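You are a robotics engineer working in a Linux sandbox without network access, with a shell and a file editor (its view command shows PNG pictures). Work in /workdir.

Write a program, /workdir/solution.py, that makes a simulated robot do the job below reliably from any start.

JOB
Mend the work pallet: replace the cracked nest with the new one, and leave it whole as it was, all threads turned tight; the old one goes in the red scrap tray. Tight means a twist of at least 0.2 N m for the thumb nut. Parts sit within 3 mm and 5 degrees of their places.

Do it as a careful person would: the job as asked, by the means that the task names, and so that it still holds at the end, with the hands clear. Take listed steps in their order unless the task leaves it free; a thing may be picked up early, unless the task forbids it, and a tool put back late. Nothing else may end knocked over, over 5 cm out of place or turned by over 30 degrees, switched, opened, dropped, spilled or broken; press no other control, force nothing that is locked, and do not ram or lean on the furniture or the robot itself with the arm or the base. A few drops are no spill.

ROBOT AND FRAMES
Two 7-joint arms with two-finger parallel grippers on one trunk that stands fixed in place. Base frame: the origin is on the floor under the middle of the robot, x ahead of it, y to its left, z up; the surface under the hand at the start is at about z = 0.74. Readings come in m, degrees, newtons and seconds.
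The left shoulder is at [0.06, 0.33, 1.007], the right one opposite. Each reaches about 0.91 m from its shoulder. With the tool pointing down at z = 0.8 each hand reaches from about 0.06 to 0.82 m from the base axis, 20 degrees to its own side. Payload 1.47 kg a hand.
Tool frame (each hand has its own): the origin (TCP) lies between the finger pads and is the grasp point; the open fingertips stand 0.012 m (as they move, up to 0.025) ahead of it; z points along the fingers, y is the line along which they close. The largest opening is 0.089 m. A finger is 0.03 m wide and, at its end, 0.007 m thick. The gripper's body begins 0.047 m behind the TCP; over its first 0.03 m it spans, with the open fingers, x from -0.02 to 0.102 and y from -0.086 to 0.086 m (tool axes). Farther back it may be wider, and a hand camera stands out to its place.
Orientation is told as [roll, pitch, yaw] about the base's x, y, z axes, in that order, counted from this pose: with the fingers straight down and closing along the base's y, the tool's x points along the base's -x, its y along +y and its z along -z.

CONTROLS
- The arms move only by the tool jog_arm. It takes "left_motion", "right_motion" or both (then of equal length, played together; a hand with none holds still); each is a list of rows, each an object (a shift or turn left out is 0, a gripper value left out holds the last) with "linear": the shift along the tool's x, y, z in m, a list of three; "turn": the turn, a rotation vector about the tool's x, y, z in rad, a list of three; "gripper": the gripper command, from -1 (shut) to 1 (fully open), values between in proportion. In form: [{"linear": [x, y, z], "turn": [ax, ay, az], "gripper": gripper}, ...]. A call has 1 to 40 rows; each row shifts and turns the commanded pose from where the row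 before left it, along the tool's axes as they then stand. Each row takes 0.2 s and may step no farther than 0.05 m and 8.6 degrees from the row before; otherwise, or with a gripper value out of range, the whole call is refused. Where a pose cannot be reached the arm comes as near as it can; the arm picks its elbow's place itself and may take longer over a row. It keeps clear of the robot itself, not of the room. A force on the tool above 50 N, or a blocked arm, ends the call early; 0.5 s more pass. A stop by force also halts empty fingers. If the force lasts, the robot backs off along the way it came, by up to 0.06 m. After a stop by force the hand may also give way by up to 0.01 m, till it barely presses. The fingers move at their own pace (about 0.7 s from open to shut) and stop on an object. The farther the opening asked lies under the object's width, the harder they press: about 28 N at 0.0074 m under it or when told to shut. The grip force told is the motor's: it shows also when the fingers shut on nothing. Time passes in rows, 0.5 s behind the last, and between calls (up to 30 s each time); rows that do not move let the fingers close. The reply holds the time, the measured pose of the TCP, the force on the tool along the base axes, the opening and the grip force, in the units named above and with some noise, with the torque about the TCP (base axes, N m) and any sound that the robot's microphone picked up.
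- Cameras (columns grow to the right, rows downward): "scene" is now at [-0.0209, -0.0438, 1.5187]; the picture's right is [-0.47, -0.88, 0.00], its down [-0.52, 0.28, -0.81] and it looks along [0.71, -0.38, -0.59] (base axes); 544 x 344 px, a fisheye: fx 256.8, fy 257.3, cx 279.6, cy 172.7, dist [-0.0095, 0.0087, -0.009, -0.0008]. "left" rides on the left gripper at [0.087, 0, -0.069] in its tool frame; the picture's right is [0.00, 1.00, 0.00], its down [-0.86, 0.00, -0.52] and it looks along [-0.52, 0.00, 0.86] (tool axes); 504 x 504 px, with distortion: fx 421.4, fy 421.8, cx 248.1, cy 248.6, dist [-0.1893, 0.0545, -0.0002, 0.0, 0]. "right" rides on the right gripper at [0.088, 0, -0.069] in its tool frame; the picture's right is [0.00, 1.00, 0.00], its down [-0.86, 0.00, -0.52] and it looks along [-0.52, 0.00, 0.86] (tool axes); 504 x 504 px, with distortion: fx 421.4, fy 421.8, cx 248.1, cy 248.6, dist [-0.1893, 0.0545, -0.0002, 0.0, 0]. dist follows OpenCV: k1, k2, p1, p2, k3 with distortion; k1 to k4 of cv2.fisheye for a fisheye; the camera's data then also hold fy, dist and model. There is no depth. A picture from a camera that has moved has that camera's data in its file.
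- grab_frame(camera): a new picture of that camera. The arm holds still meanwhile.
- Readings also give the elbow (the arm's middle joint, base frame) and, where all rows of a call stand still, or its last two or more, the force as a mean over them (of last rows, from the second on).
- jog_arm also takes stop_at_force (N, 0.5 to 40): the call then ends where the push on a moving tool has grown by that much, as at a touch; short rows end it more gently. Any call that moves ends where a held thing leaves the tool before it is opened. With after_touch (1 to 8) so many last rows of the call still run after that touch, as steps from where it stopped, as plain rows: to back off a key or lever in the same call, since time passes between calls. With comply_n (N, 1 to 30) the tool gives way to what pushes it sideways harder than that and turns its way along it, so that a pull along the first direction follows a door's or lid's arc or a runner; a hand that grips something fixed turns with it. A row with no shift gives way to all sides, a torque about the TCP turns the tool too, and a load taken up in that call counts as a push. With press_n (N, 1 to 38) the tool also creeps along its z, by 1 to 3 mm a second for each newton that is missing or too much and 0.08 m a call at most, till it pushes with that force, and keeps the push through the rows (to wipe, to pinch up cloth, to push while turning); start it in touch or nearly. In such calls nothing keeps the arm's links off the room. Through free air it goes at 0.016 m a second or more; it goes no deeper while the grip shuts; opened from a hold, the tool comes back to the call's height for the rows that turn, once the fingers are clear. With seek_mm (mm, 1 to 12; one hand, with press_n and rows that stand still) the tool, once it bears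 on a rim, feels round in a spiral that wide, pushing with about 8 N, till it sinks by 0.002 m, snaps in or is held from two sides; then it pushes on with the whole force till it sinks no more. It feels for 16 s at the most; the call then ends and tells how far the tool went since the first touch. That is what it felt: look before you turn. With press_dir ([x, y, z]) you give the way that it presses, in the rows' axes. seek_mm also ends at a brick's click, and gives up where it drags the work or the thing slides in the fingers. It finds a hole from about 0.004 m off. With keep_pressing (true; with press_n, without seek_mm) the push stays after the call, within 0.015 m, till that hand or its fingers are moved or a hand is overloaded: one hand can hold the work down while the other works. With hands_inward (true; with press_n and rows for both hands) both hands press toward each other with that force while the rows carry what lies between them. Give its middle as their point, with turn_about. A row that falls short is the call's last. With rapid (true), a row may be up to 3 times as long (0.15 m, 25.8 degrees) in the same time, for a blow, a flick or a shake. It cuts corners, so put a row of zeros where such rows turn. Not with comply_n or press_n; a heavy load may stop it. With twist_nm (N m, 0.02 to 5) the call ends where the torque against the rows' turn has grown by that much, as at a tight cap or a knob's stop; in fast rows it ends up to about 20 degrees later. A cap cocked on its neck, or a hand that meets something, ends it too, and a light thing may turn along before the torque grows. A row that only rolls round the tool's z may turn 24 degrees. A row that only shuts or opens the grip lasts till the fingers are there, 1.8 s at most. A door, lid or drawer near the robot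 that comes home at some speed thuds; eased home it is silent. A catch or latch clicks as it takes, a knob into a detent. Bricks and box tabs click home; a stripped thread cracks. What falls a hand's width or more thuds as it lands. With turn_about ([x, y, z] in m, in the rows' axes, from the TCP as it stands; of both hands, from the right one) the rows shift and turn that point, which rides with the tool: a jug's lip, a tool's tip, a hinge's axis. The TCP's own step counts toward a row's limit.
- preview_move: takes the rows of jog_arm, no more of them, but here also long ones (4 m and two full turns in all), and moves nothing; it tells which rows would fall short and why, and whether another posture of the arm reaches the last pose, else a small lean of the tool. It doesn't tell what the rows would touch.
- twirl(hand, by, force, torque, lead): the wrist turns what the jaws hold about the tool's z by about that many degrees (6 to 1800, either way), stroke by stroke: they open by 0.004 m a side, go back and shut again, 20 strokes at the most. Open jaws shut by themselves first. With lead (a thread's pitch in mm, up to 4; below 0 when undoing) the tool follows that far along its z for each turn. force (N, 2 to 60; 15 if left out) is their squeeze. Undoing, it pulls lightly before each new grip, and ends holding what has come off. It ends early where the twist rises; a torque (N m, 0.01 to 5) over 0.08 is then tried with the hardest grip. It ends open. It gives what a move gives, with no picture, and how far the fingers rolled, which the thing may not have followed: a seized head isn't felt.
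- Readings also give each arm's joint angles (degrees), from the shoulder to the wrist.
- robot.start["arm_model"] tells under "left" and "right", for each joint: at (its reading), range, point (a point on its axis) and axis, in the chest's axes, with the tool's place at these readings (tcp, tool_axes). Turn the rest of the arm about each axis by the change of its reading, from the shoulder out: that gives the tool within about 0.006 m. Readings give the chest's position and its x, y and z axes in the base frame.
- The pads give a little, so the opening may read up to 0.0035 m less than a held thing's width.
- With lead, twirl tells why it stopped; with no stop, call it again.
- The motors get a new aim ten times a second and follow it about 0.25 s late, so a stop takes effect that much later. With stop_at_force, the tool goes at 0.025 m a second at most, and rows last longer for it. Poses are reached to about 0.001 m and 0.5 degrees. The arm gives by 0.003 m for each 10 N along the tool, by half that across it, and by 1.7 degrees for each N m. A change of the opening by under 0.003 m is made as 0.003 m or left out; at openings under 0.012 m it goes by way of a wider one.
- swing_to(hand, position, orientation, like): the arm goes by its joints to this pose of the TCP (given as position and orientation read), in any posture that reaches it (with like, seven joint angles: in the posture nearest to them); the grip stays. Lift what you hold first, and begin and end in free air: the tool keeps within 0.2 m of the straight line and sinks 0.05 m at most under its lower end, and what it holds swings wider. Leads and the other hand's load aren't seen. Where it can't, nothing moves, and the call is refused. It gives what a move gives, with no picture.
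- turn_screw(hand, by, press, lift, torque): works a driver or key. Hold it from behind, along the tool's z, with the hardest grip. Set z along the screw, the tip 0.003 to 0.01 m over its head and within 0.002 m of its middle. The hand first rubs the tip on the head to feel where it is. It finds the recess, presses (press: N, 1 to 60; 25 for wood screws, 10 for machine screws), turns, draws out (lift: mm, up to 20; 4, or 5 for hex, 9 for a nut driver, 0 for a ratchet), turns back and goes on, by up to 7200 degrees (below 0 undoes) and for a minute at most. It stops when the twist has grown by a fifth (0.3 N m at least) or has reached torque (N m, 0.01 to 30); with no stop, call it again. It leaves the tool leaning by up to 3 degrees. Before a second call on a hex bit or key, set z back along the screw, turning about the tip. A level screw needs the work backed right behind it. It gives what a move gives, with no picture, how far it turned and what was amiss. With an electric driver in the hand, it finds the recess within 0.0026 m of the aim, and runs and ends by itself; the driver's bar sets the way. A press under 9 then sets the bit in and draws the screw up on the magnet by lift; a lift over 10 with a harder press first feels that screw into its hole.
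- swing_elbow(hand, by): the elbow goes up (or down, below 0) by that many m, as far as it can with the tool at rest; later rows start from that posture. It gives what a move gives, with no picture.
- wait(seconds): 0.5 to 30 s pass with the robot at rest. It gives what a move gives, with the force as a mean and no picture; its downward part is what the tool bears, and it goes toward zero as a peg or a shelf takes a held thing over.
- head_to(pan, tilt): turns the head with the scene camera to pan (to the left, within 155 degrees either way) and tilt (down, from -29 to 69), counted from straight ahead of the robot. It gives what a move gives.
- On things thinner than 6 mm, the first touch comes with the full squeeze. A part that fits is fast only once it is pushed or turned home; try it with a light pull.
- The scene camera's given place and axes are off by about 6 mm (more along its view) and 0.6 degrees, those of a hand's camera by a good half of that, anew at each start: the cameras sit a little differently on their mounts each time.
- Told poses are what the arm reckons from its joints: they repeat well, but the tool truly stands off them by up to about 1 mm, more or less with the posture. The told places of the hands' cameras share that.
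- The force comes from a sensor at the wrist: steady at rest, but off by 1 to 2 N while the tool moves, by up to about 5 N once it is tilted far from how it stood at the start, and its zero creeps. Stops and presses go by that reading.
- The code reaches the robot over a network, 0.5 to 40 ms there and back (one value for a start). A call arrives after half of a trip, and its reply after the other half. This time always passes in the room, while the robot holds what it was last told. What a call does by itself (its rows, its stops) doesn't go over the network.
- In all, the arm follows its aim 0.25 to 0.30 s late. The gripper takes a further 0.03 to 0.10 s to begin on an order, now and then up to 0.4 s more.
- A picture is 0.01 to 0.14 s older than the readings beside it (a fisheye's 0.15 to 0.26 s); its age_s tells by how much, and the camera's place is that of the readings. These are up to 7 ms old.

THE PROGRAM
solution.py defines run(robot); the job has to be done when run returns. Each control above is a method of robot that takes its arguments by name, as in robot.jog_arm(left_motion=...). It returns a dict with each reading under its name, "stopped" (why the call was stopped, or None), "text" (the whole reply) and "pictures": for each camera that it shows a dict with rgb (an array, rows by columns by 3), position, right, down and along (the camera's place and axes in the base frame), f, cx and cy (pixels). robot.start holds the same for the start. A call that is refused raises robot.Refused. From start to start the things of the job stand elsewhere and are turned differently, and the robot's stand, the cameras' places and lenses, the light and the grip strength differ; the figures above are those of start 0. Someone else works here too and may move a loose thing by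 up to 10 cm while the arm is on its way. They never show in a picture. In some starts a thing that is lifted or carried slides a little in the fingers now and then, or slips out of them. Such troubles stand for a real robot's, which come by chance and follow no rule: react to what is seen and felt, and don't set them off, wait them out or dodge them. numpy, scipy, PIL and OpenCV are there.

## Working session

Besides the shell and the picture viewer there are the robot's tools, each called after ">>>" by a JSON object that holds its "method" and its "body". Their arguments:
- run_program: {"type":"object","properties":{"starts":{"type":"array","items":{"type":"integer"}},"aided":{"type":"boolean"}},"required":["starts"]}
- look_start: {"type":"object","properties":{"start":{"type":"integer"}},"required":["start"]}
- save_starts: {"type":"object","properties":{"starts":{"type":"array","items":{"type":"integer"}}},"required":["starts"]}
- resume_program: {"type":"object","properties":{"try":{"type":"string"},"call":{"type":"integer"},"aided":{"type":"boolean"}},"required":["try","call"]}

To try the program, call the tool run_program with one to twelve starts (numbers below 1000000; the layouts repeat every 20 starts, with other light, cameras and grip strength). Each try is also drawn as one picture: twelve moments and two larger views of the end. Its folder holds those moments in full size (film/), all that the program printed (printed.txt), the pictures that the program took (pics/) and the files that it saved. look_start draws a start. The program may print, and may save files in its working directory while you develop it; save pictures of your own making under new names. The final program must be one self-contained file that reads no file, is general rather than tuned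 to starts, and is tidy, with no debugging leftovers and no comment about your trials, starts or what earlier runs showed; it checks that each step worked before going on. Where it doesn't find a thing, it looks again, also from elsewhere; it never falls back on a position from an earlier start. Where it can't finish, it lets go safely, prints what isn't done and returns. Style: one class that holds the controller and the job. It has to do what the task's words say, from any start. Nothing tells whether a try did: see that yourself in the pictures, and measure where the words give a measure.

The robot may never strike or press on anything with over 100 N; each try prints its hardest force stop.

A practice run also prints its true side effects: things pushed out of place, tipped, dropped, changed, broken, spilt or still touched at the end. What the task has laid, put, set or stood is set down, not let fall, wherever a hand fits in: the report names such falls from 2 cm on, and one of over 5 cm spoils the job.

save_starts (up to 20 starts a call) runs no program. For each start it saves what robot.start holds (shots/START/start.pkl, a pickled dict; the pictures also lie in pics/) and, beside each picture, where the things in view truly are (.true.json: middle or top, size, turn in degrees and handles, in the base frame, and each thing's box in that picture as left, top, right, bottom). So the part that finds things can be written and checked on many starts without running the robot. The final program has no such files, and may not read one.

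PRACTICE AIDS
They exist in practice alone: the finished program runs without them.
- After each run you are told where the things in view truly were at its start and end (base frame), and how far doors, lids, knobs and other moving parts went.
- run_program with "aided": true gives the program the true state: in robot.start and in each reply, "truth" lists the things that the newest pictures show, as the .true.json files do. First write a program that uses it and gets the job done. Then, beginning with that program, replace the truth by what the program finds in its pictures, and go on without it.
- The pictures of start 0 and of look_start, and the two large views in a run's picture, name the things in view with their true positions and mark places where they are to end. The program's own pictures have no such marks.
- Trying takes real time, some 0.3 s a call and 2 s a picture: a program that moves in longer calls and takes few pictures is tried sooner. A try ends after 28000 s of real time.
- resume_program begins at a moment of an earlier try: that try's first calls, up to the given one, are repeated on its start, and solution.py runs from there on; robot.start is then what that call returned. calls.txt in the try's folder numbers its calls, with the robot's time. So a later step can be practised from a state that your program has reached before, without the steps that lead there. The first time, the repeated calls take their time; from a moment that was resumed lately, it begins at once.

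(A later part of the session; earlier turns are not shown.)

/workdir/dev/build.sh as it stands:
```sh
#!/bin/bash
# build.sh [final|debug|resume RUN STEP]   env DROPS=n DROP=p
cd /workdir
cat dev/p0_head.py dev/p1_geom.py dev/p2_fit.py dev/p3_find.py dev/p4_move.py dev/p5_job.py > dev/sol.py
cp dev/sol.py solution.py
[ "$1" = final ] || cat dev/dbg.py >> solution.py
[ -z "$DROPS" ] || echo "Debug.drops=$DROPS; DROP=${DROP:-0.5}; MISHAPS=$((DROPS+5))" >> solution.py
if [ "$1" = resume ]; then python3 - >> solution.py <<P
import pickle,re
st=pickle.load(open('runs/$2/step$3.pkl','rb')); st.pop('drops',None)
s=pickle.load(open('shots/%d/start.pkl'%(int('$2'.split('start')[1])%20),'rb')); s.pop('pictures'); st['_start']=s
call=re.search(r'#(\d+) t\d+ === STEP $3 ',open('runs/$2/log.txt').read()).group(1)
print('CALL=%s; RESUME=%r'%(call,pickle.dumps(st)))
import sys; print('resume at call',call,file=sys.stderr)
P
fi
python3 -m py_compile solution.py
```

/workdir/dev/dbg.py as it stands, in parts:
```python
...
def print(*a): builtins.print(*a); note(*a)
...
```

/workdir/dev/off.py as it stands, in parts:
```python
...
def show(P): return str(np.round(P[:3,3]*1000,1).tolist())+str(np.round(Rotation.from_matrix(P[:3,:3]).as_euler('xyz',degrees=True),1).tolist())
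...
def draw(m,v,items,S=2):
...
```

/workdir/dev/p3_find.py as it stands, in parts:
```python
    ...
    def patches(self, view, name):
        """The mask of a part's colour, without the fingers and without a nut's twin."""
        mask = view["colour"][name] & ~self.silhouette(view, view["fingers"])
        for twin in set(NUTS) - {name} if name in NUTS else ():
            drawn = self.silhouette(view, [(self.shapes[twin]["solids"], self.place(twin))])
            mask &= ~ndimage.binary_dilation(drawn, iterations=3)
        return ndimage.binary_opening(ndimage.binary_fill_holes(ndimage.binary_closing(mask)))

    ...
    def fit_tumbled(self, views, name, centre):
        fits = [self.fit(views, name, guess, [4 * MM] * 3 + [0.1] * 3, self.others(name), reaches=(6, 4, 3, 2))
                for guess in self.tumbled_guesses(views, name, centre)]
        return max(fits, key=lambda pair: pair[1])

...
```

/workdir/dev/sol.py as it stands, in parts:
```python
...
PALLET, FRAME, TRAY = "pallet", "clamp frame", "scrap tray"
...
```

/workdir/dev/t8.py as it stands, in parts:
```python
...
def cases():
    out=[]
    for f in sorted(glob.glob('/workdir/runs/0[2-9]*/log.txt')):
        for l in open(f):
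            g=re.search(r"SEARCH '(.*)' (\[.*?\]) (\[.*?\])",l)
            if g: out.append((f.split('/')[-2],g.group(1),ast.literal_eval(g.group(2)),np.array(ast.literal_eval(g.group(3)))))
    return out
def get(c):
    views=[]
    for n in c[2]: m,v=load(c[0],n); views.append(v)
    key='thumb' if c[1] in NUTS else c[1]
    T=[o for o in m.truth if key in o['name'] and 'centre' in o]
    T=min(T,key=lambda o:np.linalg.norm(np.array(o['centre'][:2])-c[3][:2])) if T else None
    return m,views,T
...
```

```bash
cd /workdir/dev; head -c 29000 p5_job.py
```

```text
    # ----------------------------------------------------------- handling parts

    def strain(self, tool):
        """A cost for turning far, for nearing the arm's limits, and for a camera on the far side."""
        yaw, pitch, roll = self.angles(tool)
        slack = SIDES[self.hand] * (yaw - self.wrist_yaw(tool[:3, 3], 0))
        camera, wrist = self.apply(tool, [(0.12, 0, -0.07), (0, 0, -0.25)])
        return (0.1 * abs(yaw - self.angles(self.aim[self.hand])[0]) + 0.5 * abs(pitch) + abs(roll)
                + 20 * max(0.0, abs(slack - 165) - 145) + 400 * (max(camera[0], wrist[0]) - tool[0, 3])
                + 4000 * max(0.0, abs(self.stretch(self.hand, wrist) - 0.45) - 0.23))

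    def crowding(self, tool, width, name):
        """A cost for how near the open hand comes to the table and to the parts."""
        hand = self.finger_solids(width, SPARE_OPENING) + HAND_BODY
        corners = self.apply(tool, np.vstack([self.corners(solid) for solid in hand]))
        edges = np.vstack([self.apply(self.place(part), self.shapes[part]["points"][::2])
                           for part in (*self.loose, *self.mounted)])
        gaps = np.array([self.gap_to([(hand, tool)], edges).min(), corners[:, 2].min() - self.table,
                         self.gap_to(self.others(name), corners).min()]) / MM
        return (10 * np.clip(4 - gaps, 0, 20) + 500 * (gaps <= 0)).sum()

    @staticmethod
    def tilt_short(up):
        """By how many degrees the hand cannot pitch far enough to stand a held part upright."""
        pitch = np.degrees(np.arctan2(up[0], -up[2]))
        return pitch - np.clip(pitch, *TILT_RANGE)

    def grasps(self, name):
        """The ways to take a loose part: their cost, the tool's pose and the part's width."""
        place = self.loose[name]
        upright = self.lean(place) < 1
        for rank, (angle, width, tips) in enumerate(HOLDS[name]):
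            for line in np.outer((1, -1), place[:3, :3] @ self.spin(angle)[:, 0]):
                roll = np.degrees(np.arcsin(np.clip(line[2], -1, 1)))
                for pitch in () if abs(roll) > 40 else (0,) if upright else range(-20, 41, 10):
                    pads = self.pose(self.apply(place, UP * (tips * MM + PAD_DEPTH)),
                                     self.attitude(self.heading(line) - 90, pitch, roll))
                    up = place[:3, 2] @ pads[:3, :3]
                    cost = (0 if name in NUTS else 40 * rank) + self.strain(pads) \
                        + 5 * abs(self.tilt_short(up)) + np.degrees(np.arccos(np.clip(-up[2], -1, 1)))
                    for along, back in itertools.product((0, 5, -5, 9, -9), (0, 2.5, 5)):
                        shift = self.pose((along * MM, 0, PAD_DEPTH - back * MM - self.tip(width * MM)))
                        yield cost + 6 * abs(along) + 40 * back, pads @ shift, width * MM

    def best_grasp(self, name):
        """The tool's pose for taking a part, and the part's width there."""
        if name in self.mounted:
            place, (_, width, tips) = self.place(name), np.array(HOLDS[name][0]) * MM
            yaw = self.wrap(self.heading(place[:, 0]), self.work_yaw())
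            return self.pose(place[:3, 3] + UP * (tips + self.tip(width)), self.attitude(yaw)), width
        best = (np.inf, None, None)
        for cost, tool, width in sorted(self.grasps(name), key=lambda grasp: grasp[0]):
            if cost < best[0]:
                best = min(best, (cost + self.crowding(tool, width, name), tool, width),
                           key=lambda grasp: grasp[0])
        if best[1] is None:
            raise RuntimeError(f"the {name} lies so that it cannot be gripped")
        return best[1:]

    def reach_for(self, name):
        """Bring the open fingers round a part, looking at it once more from just above."""
        grasp, width = self.best_grasp(name)
        for _ in range(TRIES):
            self.grip(width + SPARE_OPENING)
            self.travel(self.clear_of_parts(grasp @ self.pose(-0.025 * UP)))
            if not self.spot(self.snap(), name):
                self.locate(name)
            planned, (grasp, width) = grasp, self.best_grasp(name)
            if self.close(planned, grasp, 0.008, 12):
                break
        else:
            raise RuntimeError(f"the {name} does not stay in one place")
        nearest = self.local(grasp, self.apply(self.place(name), self.shapes[name]["points"]))[:, 2].min()
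        self.move(grasp @ self.pose(UP * max(nearest - self.tip(width) - 0.006, -0.04)))
        if self.feel(grasp, 6, 0.005) and not self.close(grasp, self.tool(), 1.8 * MM, 3):
            raise RuntimeError(f"the fingers met something on the way to the {name}")

    def close_on(self, name):
        self.grip(0)
        if not any(-3.5 < self.width / MM - width < 1.5 for _, width, _ in HOLDS[name]):
            raise RuntimeError(f"the fingers did not close squarely on the {name}")

    def take_up(self, name):
        """Note how the gripped part lies in the fingers, and lift it clear."""
        view = self.snap()
        guess = self.place(name).copy()
        guess[:3, 3] -= view["tool"][:3, 1] * self.local(view["tool"], self.middle(name))[1]
        pose, rating = self.rate(view, name, guess, reaches=(10, 6, 3, 2))
        if rating < 0.4:
            raise RuntimeError(f"the {name} is not seen between the fingers")
        del (self.loose if name in self.loose else self.mounted)[name]
        self.held, self.in_hand = name, np.linalg.inv(view["tool"]) @ pose
        afloat = self.rate(view, name, pose, (5 * MM, 0.3 * MM, 5 * MM, 0, 0, 0), axes=view["tool"],
                           reaches=(3, 2, 2))[0]
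        self.sight_bias = self.pose(np.clip(self.local(afloat, pose[:3, 3]), -1.5 * MM, 1.5 * MM))
        if self.feel(self.clear_of_parts(self.aim[self.hand], 0), 12, 0.004):
            raise RuntimeError(f"the {self.let_go()} is stuck")

    def pick(self, name):
        self.reach_for(name)
        self.close_on(name)
        self.take_up(name)

    def fit_held(self, view):
        """Fit the held part, which can slide along the pads and swing between them."""
        pads = view["tool"] @ self.pose(UP * (self.tip(self.width) - PAD_DEPTH))
        freedom = (5 * MM, 0.3 * MM, 5 * MM, 0, 0.1, 0 if self.held in NUTS else 0.005)
        best = (None, -1.0)
        for slide, sink, swing in ((0, 0, 0), (0, 5, 0), (5, 0, 0), (-5, 0, 0), (0, 2, 0.2),
                                   (0, 2, -0.2), (0, 10, 0), (10, 0, 0), (-10, 0, 0)):
            step = np.array([slide * MM, 0, sink * MM, 0, swing, 0])
            guess = self.nudged(view["tool"] @ self.in_hand, step, pads)
            best = max(best, self.rate(view, self.held, guess, freedom, axes=pads,
                                       reaches=(12, 8, 5, 3, 2)), key=lambda pair: pair[1])
            if best[1] > 0.8:
                break
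        return best

    def check_held(self, view):
        pose, rating = self.fit_held(view)
        if rating < 0.45:
            raise RuntimeError(f"the {self.held} is not seen clearly in the fingers")
        self.in_hand = np.linalg.inv(view["tool"]) @ pose @ self.sight_bias

    def held_turn(self):
        """0 where the fingers close across the held part, 90 where they close along it."""
        return 90 if self.held not in NUTS and abs(self.in_hand[1, 0]) > 0.7 else 0

    def tool_for(self, position, yaw):
        """The tool's pose that stands the held part there or, if it cannot, lays it on its side."""
        up = self.in_hand[:3, 2]
        line = np.cross(up, np.cross((0, 1, 0), up)) if self.held in NUTS \
            else self.in_hand[:3, :3] @ self.spin(self.held_turn())[:, 1]
        line = line * np.sign(line[1]) / np.linalg.norm(line)
        short = self.tilt_short(up)
        if abs(short) > (20 if self.held in NUTS else 40):
            short = np.sign(short) * max(90, abs(short))
        rotation = self.spin(yaw) @ np.array([np.cross(line, up), line, up]) @ self.spin(-short, "y")
        part = self.pose(rotation=rotation) @ self.in_hand
        lowest = min(part[2, 3], self.apply(part, self.shapes[self.held]["points"])[:, 2].min())
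        return self.pose(position - (*part[:2, 3], lowest), rotation)

    def best_yaw(self, position, turns):
        """Of the yaws at these turns to the pallet, the handiest for setting the held part down."""
        def cost(yaw):
            tool = self.tool_for(position, yaw)
            return self.strain(tool) + self.crowding(tool, self.width, self.held)

        return min((self.work_yaw() + turn for turn in turns), key=cost)

    def release(self, level):
        """Leave the held part standing at that height, and rise."""
        pose = self.loose[name := self.let_go()]
        self.loose[name] = self.pose((*pose[:2, 3], level), self.spin(self.heading(pose[:, 0])))
        self.move(self.raised(self.aim[self.hand], 0.035))

    def set_down(self, position, yaw):
        """Lower the held part on to a surface; tells whether it met that, and nothing higher."""
        self.check_held(self.snap())
        down = self.tool_for(position, yaw)
        self.move(self.clear_of_parts(down, 0.01))
        touched = self.feel(self.raised(down, 0.004), 4, 0.005) \
            or self.feel(self.raised(down, -0.006), 3, 0.002)
        return touched and self.tool()[2, 3] < down[2, 3] + 0.008

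    def park(self):
        """Stand the held part on a free place of the table."""
        name = self.held
        for _ in range(TRIES):
            spot = self.free_spot(name)
            yaw = self.best_yaw(spot, range(0, 360, 180 if name == FRAME else 30))
            self.travel(self.clear_of_parts(self.tool_for(spot, yaw), 0.025))
            if self.set_down(spot, yaw):
                return self.release(self.table)
            self.rule_out(spot)
        raise RuntimeError(f"the {name} could not be set down")

    def put_on_pallet(self, lift=0.0):
        """Guide the held part by sight over its seat, and ease it down on to it."""
        name, first_yaw = self.held, self.work_yaw(self.held_turn())
        seat = self.seat(name, lift)
        over = SEATS[name][2] * MM - seat[2, 3] + 0.003

        def target(height, shift=(0, 0)):
            return self.tool_for(self.apply(self.loose[PALLET] @ seat, (*shift, height)),
                                 self.wrap(self.work_yaw(self.held_turn()), first_yaw))

        def gap():
            return self.tool()[2, 3] - target(0)[2, 3]

        self.travel(self.clear_of_parts(target(over + 0.006), 0.025))
        for shift in np.array([(0, 0), (0, 0), (1, 0), (-1, 0), (0, 1), (0, -1)]) * 1.2 * MM:
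            for _ in range(TRIES):
                view = self.snap()
                self.check_held(view)
                if not self.spot(view, PALLET):
                    raise RuntimeError(f"the pallet is not seen under the {name}")
                if np.linalg.norm((target(over, shift) - view["tool"])[:2, 3]) < 0.003:
                    break
                self.travel(target(max(over, gap()), shift))
            self.move(target(over, shift), step=0.008)
            if np.linalg.norm((target(over, shift) - self.tool())[:2, 3]) > 0.5 * MM:
                self.move(target(over - MM, shift))
            self.feel(target(-0.002, shift), 4, 0.002)
            for _ in range(2):
                if gap() > 1.2 * MM:
                    wiggle = 12 if name in NUTS else 1.5
                    self.jog([{}] * 3 + self.roll(wiggle, wiggle / 2) + self.roll(-2 * wiggle, wiggle / 2)
                             + self.roll(wiggle, wiggle / 2), press_n=5)
            if gap() < 1.8 * MM:
                break
            self.feel(self.raised(self.aim[self.hand], over + 0.003 - gap()), 12)
        else:
            raise RuntimeError(f"the {name} does not go on to its seat")
        self.release(self.table + seat[2, 3])
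        self.mounted[name] = seat
        del self.loose[name]
        if not self.sits_home(self.snap(), name, lift):
            raise RuntimeError(f"the {name} does not sit home")

    def sits_home(self, view, name, lift=0.0):
        """Whether the view shows the part level and in place on the pallet."""
        if not self.spot(view, PALLET):
            return False
        seat = self.loose[PALLET] @ self.seat(name, lift)
        freedom = (0.3 * MM, 0.3 * MM, 3 * MM, 0, 0, 0) if name in NUTS \
            else (MM, MM, 3 * MM, 0.03, 0.03, 0.05)
        pose, rating = self.rate(view, name, seat, freedom, reaches=(8, 5, 3, 2))
        return rating > 0.45 and self.close(seat, pose, 2.5 * MM, 3.5)

    # --------------------------------------------------------------- thumb nuts

    def over_stud(self, name, yaw, tips=54 * MM):
        """The tool's pose round a nut on its stud; by default the fingertips clear the nest."""
        position = self.apply(self.loose[PALLET], (SEATS[name][0] * MM, 0, tips + self.tip(0.028)))
        return self.pose(position, self.attitude(yaw))

    def thread_left(self, name):
        """How high the nut stands over the frame."""
        return self.mounted[name][2, 3] - self.seat(name)[2, 3]

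    def stroke(self, name, sense, pace=20.0, **options):
        """Grip a nut anew and turn it, sense 1 off and -1 on; tells whether it resisted.

        As a stroke is well short of a half turn, each new grip draws the nut back to the tool's axis.
        """
        aim = self.aim[self.hand]
        yaw, begin = self.angles(aim)[0], self.wrist_yaw(self.middle(name), 95) - sense * STROKE / 2
        stopped = self.jog([self.opening(0.037), *self.rows_between(aim, self.over_stud(name, yaw), 0.01),
                            *self.roll(begin - yaw), {}, self.opening(0.021)])
        if stopped or abs(self.width - 0.0275) > 0.002:
            raise RuntimeError(f"the fingers lost the {name} while turning it")
        if self.jog(self.roll(sense * STROKE, pace), twist_nm=TWIST_FELT, **options):
            return True
        lift = self.thread_left(name) + sense * PITCH * STROKE / 360
        self.mounted[name] = self.seat(name, np.clip(lift, 0, THREAD_LENGTH))
        return False

    def spin_nut(self, name, rise):
        """Turn a free-running nut till it has risen by that much; tells whether it resisted."""
        strokes = round(abs(rise) / PITCH * 360 / STROKE)
        return any(self.stroke(name, np.sign(rise)) for _ in range(strokes))

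    def unscrew(self, name):
        """Turn a nut till a light pull shows that it is off its thread, and lift it."""
        for _ in range(TRIES):
            self.reach_for(name)
            if self.thread_left(name) < PITCH:
                self.move(self.over_stud(name, self.work_yaw() - 15, 52.8 * MM))
                self.close_on(name)
                self.jog([{}] + self.roll(30, 6), press_n=6)
            if self.spin_nut(name, max(THREAD_LENGTH - self.thread_left(name), 0) + 0.7 * PITCH):
                continue
            self.reach_for(name)
            self.close_on(name)
            start, before = self.aim[self.hand], self.wrench()[0]
            self.jog(self.roll(10, 5) + [{"linear": [0.0, 0.0, -1.2 * MM]}] * 2)
            if before - self.wrench()[0] < 2.5:
                self.mounted[name][2, 3] += self.tool()[2, 3] - start[2, 3]
                return self.take_up(name)
            self.feel(self.raised(self.aim[self.hand], -2.4 * MM), 10)
        raise RuntimeError(f"the {name} does not come off")

    def run_down(self, name):
        """Start a nut on its thread and spin it down till it bears on the frame."""
        for _ in range(TRIES):
            self.reach_for(name)
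            if self.thread_left(name) < 1.6 * PITCH:
                break
            if any(self.stroke(name, -1, 12, press_n=4) for _ in range(2)):
                self.jog(self.roll(20, 8))
            else:
                self.spin_nut(name, 0.8 * PITCH - self.thread_left(name))
        else:
            raise RuntimeError(f"the {name} does not take its thread")
        for _ in range(12):
            if self.stroke(name, -1, 7):
                break

    def twist_home(self, name):
        """Twist a seated nut in small steps, leaning on it so that the pallet cannot turn along.

        Gives the highest twist that lasted over three steps.
        """
        start = self.over_stud(name, self.work_yaw() + 25, 52.8 * MM)
        self.move(start)
        zero = self.wrench()[1]
        self.close_on(name)
        press = float(np.clip(0.36 * self.reading[f"{self.hand}_finger_force"], 6, 11))
        self.jog([{}] * 2, press_n=press, keep_pressing=True)
        twists, best = [0.0, 0.0], 0.0
        for _ in range(26):
            self.jog(self.roll(-2), press_n=press, keep_pressing=True)
            twists.append(self.reading[f"{self.hand}_moment"][2] - zero)
            best = max(best, np.mean(twists[-3:]))
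            slipping = best > TWIST_NEEDED and np.mean(twists[-3:]) < best - 0.07
            if best >= TWIST_LIMIT or slipping or self.tool()[2, 3] < start[2, 3] - 0.008:
                break
        self.grip(0.036)
        return best

    def tighten(self, name):
        best = 0.0
        for _ in range(3):
            self.reach_for(name)
            if self.thread_left(name) > 1.2 * MM:
                raise RuntimeError(f"the {name} is not down on the frame")
            best = max(best, self.twist_home(name))
            self.locate(PALLET)
            if best >= TWIST_AIMED:
                break
        if best < TWIST_NEEDED:
            raise RuntimeError(f"the {name} took only {best:.2f} N m")
        print(f"The {name} is tight at {best:.2f} N m.")

    # ------------------------------------------------------------------ the job

    def bears_nuts(self, view, pallet):
        masks = [self.silhouette(view, [(self.shapes[name]["solids"], pallet @ self.seat(name))])
                 for name in NUTS]
        return all((view["colour"][NUTS[0]] & mask).sum() > 0.1 * mask.sum() for mask in masks)

    def survey(self):
        """Find the pallet, the new nest, the tray and the bare table with the head camera."""
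        for hand in reversed(SIDES):
            self.hand = hand
            self.rest()
        wanted = (PALLET, NEW_NEST, TRAY)
        for pan, tilt in ((0, 58), (25, 55), (-25, 55), (0, 42)):
            self.reading.update(self.robot.head_to(pan=pan, tilt=tilt))
            self.reading.update(self.robot.wait(seconds=0.5))
            view = self.snap("scene")
            for name in wanted:
                found = [] if name in self.loose else [
                    guess for guess in self.guesses(view, name)
                    if min(self.stretch(hand, guess[:3, 3]) for hand in SIDES) < 0.75
                    and (name != PALLET or self.bears_nuts(view, guess))]
                if found:
                    self.loose[name] = found[0]
                    if name == PALLET:
                        self.map_table(view)
            if all(name in self.loose for name in wanted):
                self.mounted = {name: self.seat(name) for name in (OLD_NEST, FRAME, *NUTS)}
                return self.use_hand_for(PALLET, NEW_NEST)
        raise RuntimeError("not found: " + ", ".join(set(wanted) - set(self.loose)))

    def take_off(self, name):
        """Take a nut or the frame off the pallet and stand it on the table."""
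        self.use_hand_for(PALLET)
        if name in NUTS:
            self.unscrew(name)
        else:
            self.pick(name)
        self.park()
        if not self.spot(self.snap(), name):
            raise RuntimeError(f"the {name} does not stand where it was set down")

    def in_tray(self, name):
        x, y, z = self.local(self.loose[TRAY], self.middle(name))
        return abs(x) < 0.055 and abs(y) < 0.04 and z < 0.024

    def scrap(self, name):
        self.use_hand_for(name, TRAY)
        self.locate(TRAY)
        self.pick(name)
        for _ in range(TRIES):
            floor = self.apply(self.loose[TRAY], TRAY_FLOOR * UP)
            yaw = self.best_yaw(floor, range(0, 360, 30))
            self.travel(self.tool_for(floor + 0.035 * UP, yaw))
            if not self.spot(self.snap(), TRAY):
                break
            if np.linalg.norm((self.middle(TRAY) - floor)[:2]) < 0.012:
                if self.set_down(floor, yaw):
                    self.release(floor[2])
                break
        if self.held or not self.spot(self.snap(), name) or not self.in_tray(name):
            raise RuntimeError(f"the {name} did not get into the tray")
        self.done.add(name)

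    def put_on(self, name):
        self.use_hand_for(name, PALLET)
        self.pick(name)
        self.put_on_pallet(THREAD_LENGTH if name in NUTS else 0.0)

    def screw_on(self, name):
        if name not in self.mounted:
            self.put_on(name)
        self.run_down(name)
        self.tighten(name)
        self.done.add(name)

    def inspect(self):
        self.use_hand_for(PALLET)
        self.locate(PALLET)
        target = self.middle(PALLET)
        slack = SIDES[self.hand] * (self.work_yaw(90) - self.wrist_yaw(target, 0))
        view = self.look(target, 0.2, self.wrap(slack, 95))
        for name in (NEW_NEST, FRAME, *NUTS):
            if not self.sits_home(view, name):
                raise RuntimeError(f"the {name} is not seen in its place")
        self.done.add(PALLET)

    def steps_left(self):
        """What remains to be done, in order: its wording, its method and the part it handles."""
        steps = [] if self.mounted or self.felt_table else [("find the parts", self.survey)]
        if NEW_NEST not in self.mounted:
            steps += [(f"take off the {name}", self.take_off, name)
                      for name in (*NUTS, FRAME) if name not in self.loose]
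        if OLD_NEST not in self.done:
            steps += [(f"put the {OLD_NEST} in the {TRAY}", self.scrap, OLD_NEST)]
        steps += [(f"fit the {name}", self.put_on, name) for name in (NEW_NEST, FRAME)
                  if not {NEW_NEST, name} <= set(self.mounted)]
        steps += [(f"screw the {name} tight", self.screw_on, name) for name in NUTS if name not in self.done]
        return steps + ([] if PALLET in self.done else [("check the pallet", self.inspect)])

    # ----------------------------------------------------------- after a mishap

    def make_safe(self):
        """Set down what is held, open the fingers and lift them clear."""
        if self.held:
            with contextlib.suppress(RuntimeError):
                self.park()
        if self.held:
            self.feel(self.raised(self.aim[self.hand], self.table - self.tool()[2, 3]), 4)
            self.let_go()
        elif self.reading[f"{self.hand}_finger_force"] > 2:
            self.grip(self.width + SPARE_OPENING)
        if PALLET in self.loose:
            self.move(self.clear_of_parts(self.aim[self.hand]))

    def settled(self, name, pose):
        """Note how a part was found; tells whether it sits on the pallet or stands as it should."""
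        if name == FRAME and self.lean(pose) > 90:
            pose = pose @ self.pose(UP * self.shapes[name]["height"], self.spin(180, "x"))
        if name in NUTS:        # any turn about its axis will do: make its y level
            pose = pose @ self.pose(rotation=self.spin(self.heading(pose[2])))
        self.mounted.pop(name, None)
        self.loose[name] = pose
        if self.lean(pose) > (6 if name in NUTS else 2.5):
            return False
        pose[:3, :3] = self.spin(self.work_yaw() if name in NUTS else self.heading(pose[:, 0]))
        x, y, lift = self.local(self.loose[PALLET] @ self.seat(name), pose[:3, 3])
        turn = self.wrap(self.heading(pose[:, 0]) - self.work_yaw())
        most = THREAD_LENGTH if name in NUTS else 0.0
        if np.hypot(x, y) < 2.5 * MM and -2 * MM < lift < most + 2 * MM and abs(turn) < 4:
            self.mounted[name] = self.seat(name, np.clip(lift, 0, most))
            del self.loose[name]
            return True
        if name == OLD_NEST and self.in_tray(name):
            self.done.add(name)
            return True
        if abs(pose[2, 3] - self.table) < 2.5 * MM:
            pose[2, 3] = self.table
        return pose[2, 3] == self.table

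    def sort_out(self, name):
        """See how a part lies, and stand it on the table if it is tipped or lies on something."""
        for _ in range(TRIES):
            self.use_hand_for(name)
            if self.settled(name, self.pin_down(name)):
                return
            self.pick(name)
            self.park()
        raise RuntimeError(f"the {name} does not stand upright")

    def recover(self, names):
        self.make_safe()
        self.rest()
        if self.hand in self.felt_table:
            self.grip(0.07)
            self.locate(PALLET)
            for name in names:
                self.sort_out(name)

    def run(self):
        mishaps, in_doubt, names = 0, False, []
        while self.steps_left() and mishaps < MISHAPS:
            try:
                if in_doubt:
                    self.recover(names)
                else:
                    _, step, *names = self.steps_left()[0]
                    step(*names)
                in_doubt = False
            except (RuntimeError, self.robot.Refused) as mishap:
                print(f"Mishap: {mishap}.")
                mishaps, in_doubt = mishaps + 1, True
        for last_move in (self.make_safe, self.rest):
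            with contextlib.suppress(RuntimeError, self.robot.Refused):
                last_move()
        left = [step[0] for step in self.steps_left()]
        print("Not done: " + "; ".join(left) + "." if left else "The pallet is mended.")


def run(robot):
    PalletMender(robot).run()
```

```bash
cd /workdir/dev; cat dbg.py; cat t8.py off.py; cat rec.sh; cat ed.py
```

```text
# ------------------------------ development wrapper
import pickle, time, copy, builtins
LOG=open('log.txt','w',buffering=1) if __name__!='sol' else None
def note(*a): builtins.print(*a,file=LOG)
def print(*a): builtins.print(*a); note(*a)
def show(P): return str(np.round(P[:3,3]*1000,1).tolist())+str(np.round(Rotation.from_matrix(P[:3,:3]).as_euler('xyz',degrees=True),1).tolist())
STATE=('hand','aim','mount','mount_error','felt_table','loose','mounted','held','in_hand','sight_bias','free_grid','free_room')
class Proxy:
    def __init__(s,r): s.r=r; s.n=0; s.start=r.start; s.Refused=r.Refused; s.truth=None; s.pic=None; s.seen={}
    def __getattr__(s,k):
        f=getattr(s.r,k)
        def g(**a):
            rep=f(**a); s.n+=1
            if rep.get('truth'):
                s.truth=rep['truth']
                for o in s.truth:
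                    if 'centre' in o and any(w in o['name'] for w in('number','tray','leaflet')):
                        now=np.r_[np.array(o['centre'][:2])*1000,o['yaw']]; old=s.seen.setdefault(o['name'],now)
                        if np.abs(now-old).max()>1.5: note(f'  #{s.n} MOVED',o['name'],np.round(now-old),len(a.get('left_motion',a.get('right_motion',[]))),[x for x in a if 'motion' not in x]); s.seen[o['name']]=now
            if k=='grab_frame': s.pic=rep['pictures']
            ex={k2:v for k2,v in rep.items() if k2 not in s.start and not any(w in k2 for w in('allow','taken','truth','mean force','stopped','still press'))}
            if ex or (rep['stopped'] and 'as much as was asked' not in rep['stopped']): note(f'  #{s.n}',k,str(rep['stopped'])[:110],str(ex)[:260])
            return rep
        return g
class Debug(PalletMender):
    def log(s,*a): note(f"#{s.robot.n} t{s.reading['clock']:.0f}",*a)
    def state(s): return {k:copy.deepcopy(v) for k,v in s.__dict__.items() if k not in('robot','reading','shapes')}
    def true(s,name):
        key={PALLET:'number',TRAY:'tray',NUTS[0]:'thumb',NUTS[1]:'thumb'}.get(name,name)
        return [(o['centre'][:2],o['foot_top_z'][0],o['yaw'],o['tilt']) for o in s.robot.truth or [] if key in o['name'] and 'centre' in o] or ''
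    def snap(s,camera=None):
        v=super().snap(camera)
        pickle.dump(dict(camera=v['camera'],pictures=s.robot.pic,state=s.state(),reading={k:x for k,x in s.reading.items() if k not in('pictures',)},truth=s.robot.truth),open(f'v{s.robot.n:03d}.pkl','wb'))
        v['n']=s.robot.n; return v
    def rate(s,view,name,*a,**k):
        r=super().rate(view,name,*a,**k); s.__dict__.setdefault('rs',[]).append(round(float(r[1]),2)); s.lastfit=r[0]; return r
    def pop(s): r=s.__dict__.get('rs',[]); s.rs=[]; return r
    def spot(s,view,name):
        r=super().spot(view,name); s.log('spot',name,r,s.pop(),show(s.mounted.get(name,s.place(name))),s.true(name)); return r
    def check_held(s,view):
        try: return super().check_held(view)
        finally: s.log('held',s.held,s.pop(),show(s.in_hand),s.true(s.held))
    def take_up(s,name,*a):
        super().take_up(name,*a); s.log('took',name,s.pop(),show(s.in_hand),'bias',show(s.sight_bias),'w',s.width,s.reading[s.hand+'_finger_force'])
    def sits_home(s,view,name,lift=0.0):
        r=super().sits_home(view,name,lift); s.log('home',name,r,s.pop(),show(np.linalg.inv(s.loose[PALLET]@s.seat(name,lift))@s.lastfit),s.true(name)); return r
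    def calibrate(s):
        super().calibrate(); s.log('calibrated',s.hand,show(s.mount_error[s.hand]),s.table,s.pop(),show(s.loose[PALLET]))
    def feel(s,target,force,step=0.003):
        r=super().feel(target,force,step)
        if r: s.log('  touch',np.round((s.tool()-target)[:3,3]*1000,1))
        return r
    def jog(s,rows,**o):
        r=super().jog(rows,**o); h=s.hand; R=s.reading
        if o.get('keep_pressing'): s.__dict__.setdefault('tw',[]).append(round(R[h+'_moment'][2]*100)); s.__dict__.setdefault('zs',[]).append(R[h+'_position'][2]); s.ff=R[h+'_finger_force']
        elif 'press_n' in o: s.log('  jog',len(rows),list(o.values()),r,R[h+'_position'],R[h+'_orientation'][2],'F',R[h+'_contact_force'],'Mz',R[h+'_moment'][2],'w',s.width)
        return r
    def twist_home(s,name):
        s.tw=[]; s.zs=[]; r=super().twist_home(name); s.log('twist',round(r,3),s.tw,'sunk',round((s.zs[0]-s.zs[-1])*1000,1),'grip',s.ff); return r
    def wrench(s):
        r=super().wrench(); s.log('  wrench',r); return r
    def steps_left(s):
        out=[]
        for text,step,*a in super().steps_left():
            def f(*a,step=step):
                s.stepno=getattr(s,'stepno',-1)+1
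                s.log('=== STEP',s.stepno,step.__name__,a,'cpu',round(time.process_time(),1)); pickle.dump(s.state(),open(f'step{s.stepno}.pkl','wb'))
                return step(*a)
            out.append((text,f,*a))
        return out
    def stroke(s,name,sense,*a,**k):
        r=super().stroke(name,sense,*a,**k); s.__dict__.setdefault('dz',[]).append(round((s.tool()[2,3]-s.over_stud(name,0)[2,3])*1000,1))
        if r: s.log('  resisted',sense,a,s.reading[s.hand+'_moment'][2],round(s.thread_left(name)*1000,1))
        return r
    def spin_nut(s,*a):
        s.dz=[]; r=super().spin_nut(*a); s.log('  spun',r,[float(x) for x in s.dz]); return r
    def fit(s,views,*a,**k):
        r=super().fit(views,*a,**k)
        if len(views)==3 and 'calibrate' not in k: s.__dict__.setdefault('rs',[]).append(round(float(r[1]),2))
        return r
    def tumbled_guesses(s,views,name,centre):
        t=time.process_time(); r=super().tumbled_guesses(views,name,centre); s.log('SEARCH',repr(name),[v['n'] for v in views],centre.round(4).tolist(),'before',s.pop(),'cpu',round(time.process_time()-t,1)); return r
    def settled(s,name,pose):
        p=pose.copy(); r=super().settled(name,pose); s.log('SETTLED',name,r,'mounted' if name in s.mounted else '',s.pop(),np.round(s.middle(name,p)*1000).tolist(),'lean',round(s.lean(p)),s.true(name)); return r
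    def best_grasp(s,name):
        r=super().best_grasp(name)
        if name in s.loose and (s.lean(s.loose[name])>1 or s.crowding(*r,name)>60 or r[1]>0.053): s.log('  grasp',s.angles(r[0]).round(),r[1],'crowd',round(s.crowding(*r,name)),'strain',round(s.strain(r[0])),show(np.linalg.inv(r[0])@s.loose[name]))
        return r
    def set_down(s,position,yaw):
        r=super().set_down(position,yaw); s.log('  set_down',r,s.angles(s.tool()).round(),s.reading[s.hand+'_joint angles']); return r
    def move(s,*path,**k):
        if s.held and len(path)>3 and s.drops>0 and RNG.random()<DROP:
            s.drops-=1; near=np.array([np.linalg.norm((p-s.loose[PALLET])[:2,3])<0.12 for p in path])*3+1.
            i=RNG.choice(len(path),p=near/near.sum()); rows=[]
            for a,b in zip((s.aim[s.hand],*path),path[:i+2]): rows+=s.rows_between(a,b,0.016)
            rows[max(0,len(rows)-2)].update(s.opening(s.width+0.008)); name=s.held; s.log('DROP',name,i,len(path))
            s.jog(rows); raise RuntimeError(f"the {s.let_go()} was dropped")
        return super().move(*path,**k)
    drops=0
RNG=np.random.default_rng(); DROP=0
SKIP=0; RESUME=None; CALL=0
def run(robot):
    d=Debug(Proxy(robot)) if RESUME is None else Debug.__new__(Debug)
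    if RESUME is not None:
        d.robot=Proxy(robot); d.robot.n=CALL; d.reading=dict(robot.start); d.shapes={n:d.build(**x) for n,x in DRAWINGS.items()}
        st=pickle.loads(RESUME); d.robot.start=dict(st.pop('_start'),**robot.start); d.reading=dict(d.robot.start); d.__dict__.update(st); d.stepno-=1
    d.run()
# offline test of the 6-DoF search on all logged SEARCH cases
from off import *
import glob,re,ast
from multiprocessing import Pool
def cases():
    out=[]
    for f in sorted(glob.glob('/workdir/runs/0[2-9]*/log.txt')):
        for l in open(f):
            g=re.search(r"SEARCH '(.*)' (\[.*?\]) (\[.*?\])",l)
            if g: out.append((f.split('/')[-2],g.group(1),ast.literal_eval(g.group(2)),np.array(ast.literal_eval(g.group(3)))))
    return out
def get(c):
    views=[]
    for n in c[2]: m,v=load(c[0],n); views.append(v)
    key='thumb' if c[1] in NUTS else c[1]
    T=[o for o in m.truth if key in o['name'] and 'centre' in o]
    T=min(T,key=lambda o:np.linalg.norm(np.array(o['centre'][:2])-c[3][:2])) if T else None
    return m,views,T
def one(c):
    cv2.setNumThreads(1)
    m,views,T=get(c); t=time.time()
    pose,rating=m.fit_tumbled(views,c[1],c[3]); t=time.time()-t
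    if T is None: return c,None,rating,0,0,0,0,t
    off=np.linalg.norm(np.array(T['centre'][:2])-c[3][:2]); lean=m.lean(pose); tl=T['tilt']
    if c[1]==FRAME: lean=min(lean,180-lean); tl=min(tl,180-tl)
    return c,off,rating,np.linalg.norm(m.middle(c[1],pose)-T['centre']),lean,tl,(m.middle(c[1],pose)-T['centre'])[2],t
if __name__=='__main__':
    C=[c for c in cases() if len(sys.argv)<2 or sys.argv[1] in c[1]]
    with Pool(8) as p: R=p.map(one,C)
    good={}
    for i,(c,off,r,e,l,tl,dz,t) in enumerate(R):
        ok=off is not None and e<0.0045 and abs(l-tl)<(4 if c[1] in NUTS else 2.1)
        if ok: good.setdefault(c[1][-4:],[]).append((r,dz*1000,abs(l-tl),t))
        if (ok and r<0.62 and off<0.04) or (not ok and (r>0.5 or (off or 1)<0.04)): print(i,c[0],c[1],c[2][0],'off',off and round(off*1000),'r %.2f e %.1f lean %.0f/%d'%(r,e*1000,l,tl),'OK' if ok else '')
    for k,v in good.items(): v=np.array(v); print(k,len(v),'rating pct',np.percentile(v[:,0],[0,10,50]).round(2),'dz',np.percentile(v[:,1],[0,50,100]).round(1),'lean err',v[:,2].mean().round(1),'t',v[:,3].mean().round(1))
    print(len(R))
import sys,pickle,json,time
sys.path.insert(0,'/workdir/dev')
from sol import *
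def show(P): return str(np.round(P[:3,3]*1000,1).tolist())+str(np.round(Rotation.from_matrix(P[:3,:3]).as_euler('xyz',degrees=True),1).tolist())
class Fake:
    def __init__(s,start): s.start=start; s.pictures=start['pictures']
    def grab_frame(s,camera): return dict(pictures=s.pictures)
def at_start(i): return PalletMender(Fake(pickle.load(open(f'/workdir/shots/{i}/start.pkl','rb'))))
def load(run,n):
    import glob
    d=pickle.load(open(glob.glob(f'/workdir/runs/{run:03d}_*' if isinstance(run,int) else '/workdir/runs/'+run)[0]+f'/v{n:03d}.pkl','rb'))
    m=at_start(0); m.__dict__.update(d['state']); m.reading=d['reading']; m.robot.pictures=d['pictures']; m.truth=d['truth']
    return m,m.snap(d['camera'])
def draw(m,v,items,S=2):
    im=cv2.resize(v['rgb'][...,::-1],None,fx=S,fy=S,interpolation=cv2.INTER_CUBIC); im=(255*(im/255.)**0.8).astype(np.uint8)
    for kind,pose in items:
        pts,found,n,w=m.match_edges(v,kind,pose,m.others(kind,pose),2); px=m.project(v,m.apply(pose,pts))
        for a,b,ww in zip(px,found,w):
            ok=np.linalg.norm(a-b)<1.3 and ww>0
            cv2.circle(im,tuple(np.round(((a+.5)*S-.5)*4).astype(int)),4,(0,255,0) if ok else (0,0,255),-1,shift=2)
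    return im
#!/bin/bash
# compact recovery log
grep -h "SEARCH\|SETTLED\|Mishap\|grasp\|STEP\|stopped\|set_down" runs/$1/log.txt | sed -e 's/ thumb nut/N/g; s/cracked nest/OLD/g; s/new nest/NEW/g; s/clamp frame/FR/g; s/ t[0-9]* / /; s/before .* cpu/cpu/; s/, /,/g; s/\.0\([],]\)/\1/g; s/; the commanded.*//' | cut -c1-${2:-170}
def sub(p,*pairs):
    p='/workdir/dev/'+p; s=open(p).read()
    for a,b in pairs:
        assert s.count(a)==1,(p,a,s.count(a))
        s=s.replace(a,b)
    open(p,'w').write(s)
def between(p,a,b,new):
    p='/workdir/dev/'+p; s=open(p).read(); i=s.index(a); j=s.index(b,i) if b else len(s)
    open(p,'w').write(s[:i]+new+s[j:])
```

```bash
cd /workdir/dev; ./build.sh debug; export OMP_NUM_THREADS=1; time python3 t8.py nest
```

```text
0 020_start20 cracked nest 276 off 5 r 0.58 e 5.7 lean 36/26 
1 020_start20 cracked nest 284 off 12 r 0.42 e 15.3 lean 44/26 
2 020_start20 cracked nest 296 off 11 r 0.42 e 5.7 lean 75/26 
3 020_start20 cracked nest 319 off 21 r 0.59 e 7.3 lean 17/0 
4 020_start20 cracked nest 343 off 2 r 0.72 e 4.4 lean 10/0 
5 020_start20 cracked nest 364 off 1 r 0.55 e 14.0 lean 90/0 
6 020_start20 cracked nest 388 off 2 r 0.77 e 1.6 lean 10/0 
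7 020_start20 cracked nest 412 off 2 r 0.66 e 16.4 lean 85/0 
10 020_start20 cracked nest 491 off 2 r 0.58 e 11.9 lean 24/0 
11 020_start22 cracked nest 211 off 8 r 0.62 e 4.0 lean 21/22 OK
13 020_start22 cracked nest 253 off 2 r 0.68 e 2.8 lean 10/0 
14 020_start23 cracked nest 218 off 34 r 0.55 e 26.3 lean 83/0 
15 020_start23 cracked nest 226 off 13 r 0.72 e 23.0 lean 175/0 
16 020_start23 cracked nest 251 off 4 r 0.52 e 20.2 lean 76/0 
17 020_start23 cracked nest 281 off 11 r 0.64 e 3.9 lean 12/0 
18 020_start23 cracked nest 305 off 2 r 0.53 e 22.1 lean 74/0 
19 020_start23 cracked nest 313 off 1 r 0.59 e 6.9 lean 13/0 
22 020_start23 cracked nest 382 off 1 r 0.72 e 2.1 lean 5/0 
23 020_start23 cracked nest 410 off 2 r 0.61 e 3.7 lean 14/0 
24 020_start23 cracked nest 435 off 20 r 0.48 e 11.3 lean 33/0 
26 020_start23 cracked nest 469 off 15 r 0.64 e 2.4 lean 9/0 
27 020_start23 cracked nest 493 off 2 r 0.81 e 23.1 lean 174/0 
28 020_start23 cracked nest 517 off 2 r 0.63 e 1.9 lean 11/0 
29 020_start23 cracked nest 541 off 2 r 0.75 e 22.0 lean 173/0 
31 020_start23 new nest 591 off 32 r 0.53 e 9.3 lean 59/0 
33 020_start24 cracked nest 314 off 21 r 0.65 e 2.3 lean 5/0 
34 020_start24 cracked nest 322 off 2 r 0.67 e 24.7 lean 164/0 
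36 020_start24 cracked nest 342 off 3 r 0.51 e 15.3 lean 36/0 
37 020_start24 cracked nest 366 off 0 r 0.53 e 16.2 lean 115/0 
42 020_start24 new nest 488 off 1 r 0.59 e 3.1 lean 8/0 
44 020_start25 new nest 272 off 4 r 0.72 e 1.3 lean 6/4 
45 020_start25 new nest 280 off 15 r 0.61 e 2.1 lean 11/4 
46 020_start25 new nest 300 off 14 r 0.55 e 2.5 lean 12/4 
47 020_start25 new nest 344 off 2 r 0.47 e 11.3 lean 80/4 
48 020_start25 new nest 388 off 2 r 0.58 e 1.9 lean 12/4 
49 020_start25 new nest 408 off 13 r 0.51 e 2.5 lean 6/4 OK
50 020_start25 new nest 428 off 2 r 0.62 e 19.1 lean 138/4 
51 020_start25 new nest 436 off 15 r 0.75 e 21.6 lean 174/4 
52 020_start25 new nest 480 off 7 r 0.57 e 21.0 lean 156/4 
53 020_start25 new nest 488 off 14 r 0.57 e 24.1 lean 162/4 
54 020_start28 cracked nest 205 off 26 r 0.66 e 22.7 lean 178/0 
55 020_start28 cracked nest 226 off 1 r 0.86 e 1.6 lean 4/0 
57 020_start35 new nest 383 off 15 r 0.43 e 12.7 lean 63/0 
59 020_start35 new nest 414 off 24 r 0.58 e 11.0 lean 141/0 
nest 17 rating pct [0.51 0.68 0.98] dz [-0.7  0.8  1.9] lean err 0.7 t 1.7
60
real	0m19.388s
user	0m37.405s
sys	0m0.630s
```

```bash
cd /workdir/dev; cat > v8.py <<'E'
from t8 import *
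C=[c for c in cases() if sys.argv[1] in c[1]]
rows=[]
for i in map(int,sys.argv[2:]):
    c=C[i]; m,views,T=get(c); pose,r=m.fit_tumbled(views,c[1],c[3]); ims=[]
    for v in views:
        im=draw(m,v,[(c[1],pose)],1)
        if c[1]!=FRAME:
            mk=m.patches(v,c[1]); im[mk&~ndimage.binary_erosion(mk)]=(255,0,255)
        ims.append(im[120:380,120:380])
    rows.append(np.hstack(ims)); print(i,r,show(pose),T and (T['centre'],T['tilt']))
im=np.vstack(rows); cv2.imwrite('/tmp/a.png',cv2.resize(im,None,fx=1.4,fy=1.4))
E
OMP_NUM_THREADS=1 python3 v8.py nest 0 5 29 50
```

```text
0 0.5848529451735037 [507.8, -226.6, 766.5][4.8, 35.8, -83.7] ([0.51, -0.235, 0.774], 26)
5 0.5496311733290477 [338.3, -66.5, 740.9][82.9, 86.1, 179.6] ([0.338, -0.051, 0.755], 0)
29 0.7467427280663695 [328.8, -152.4, 748.5][-174.2, 3.2, -71.9] ([0.329, -0.153, 0.755], 0)
50 0.6179499164603905 [488.7, 33.9, 772.2][-141.5, -18.3, -119.5] ([0.49, 0.032, 0.778], 4)
```

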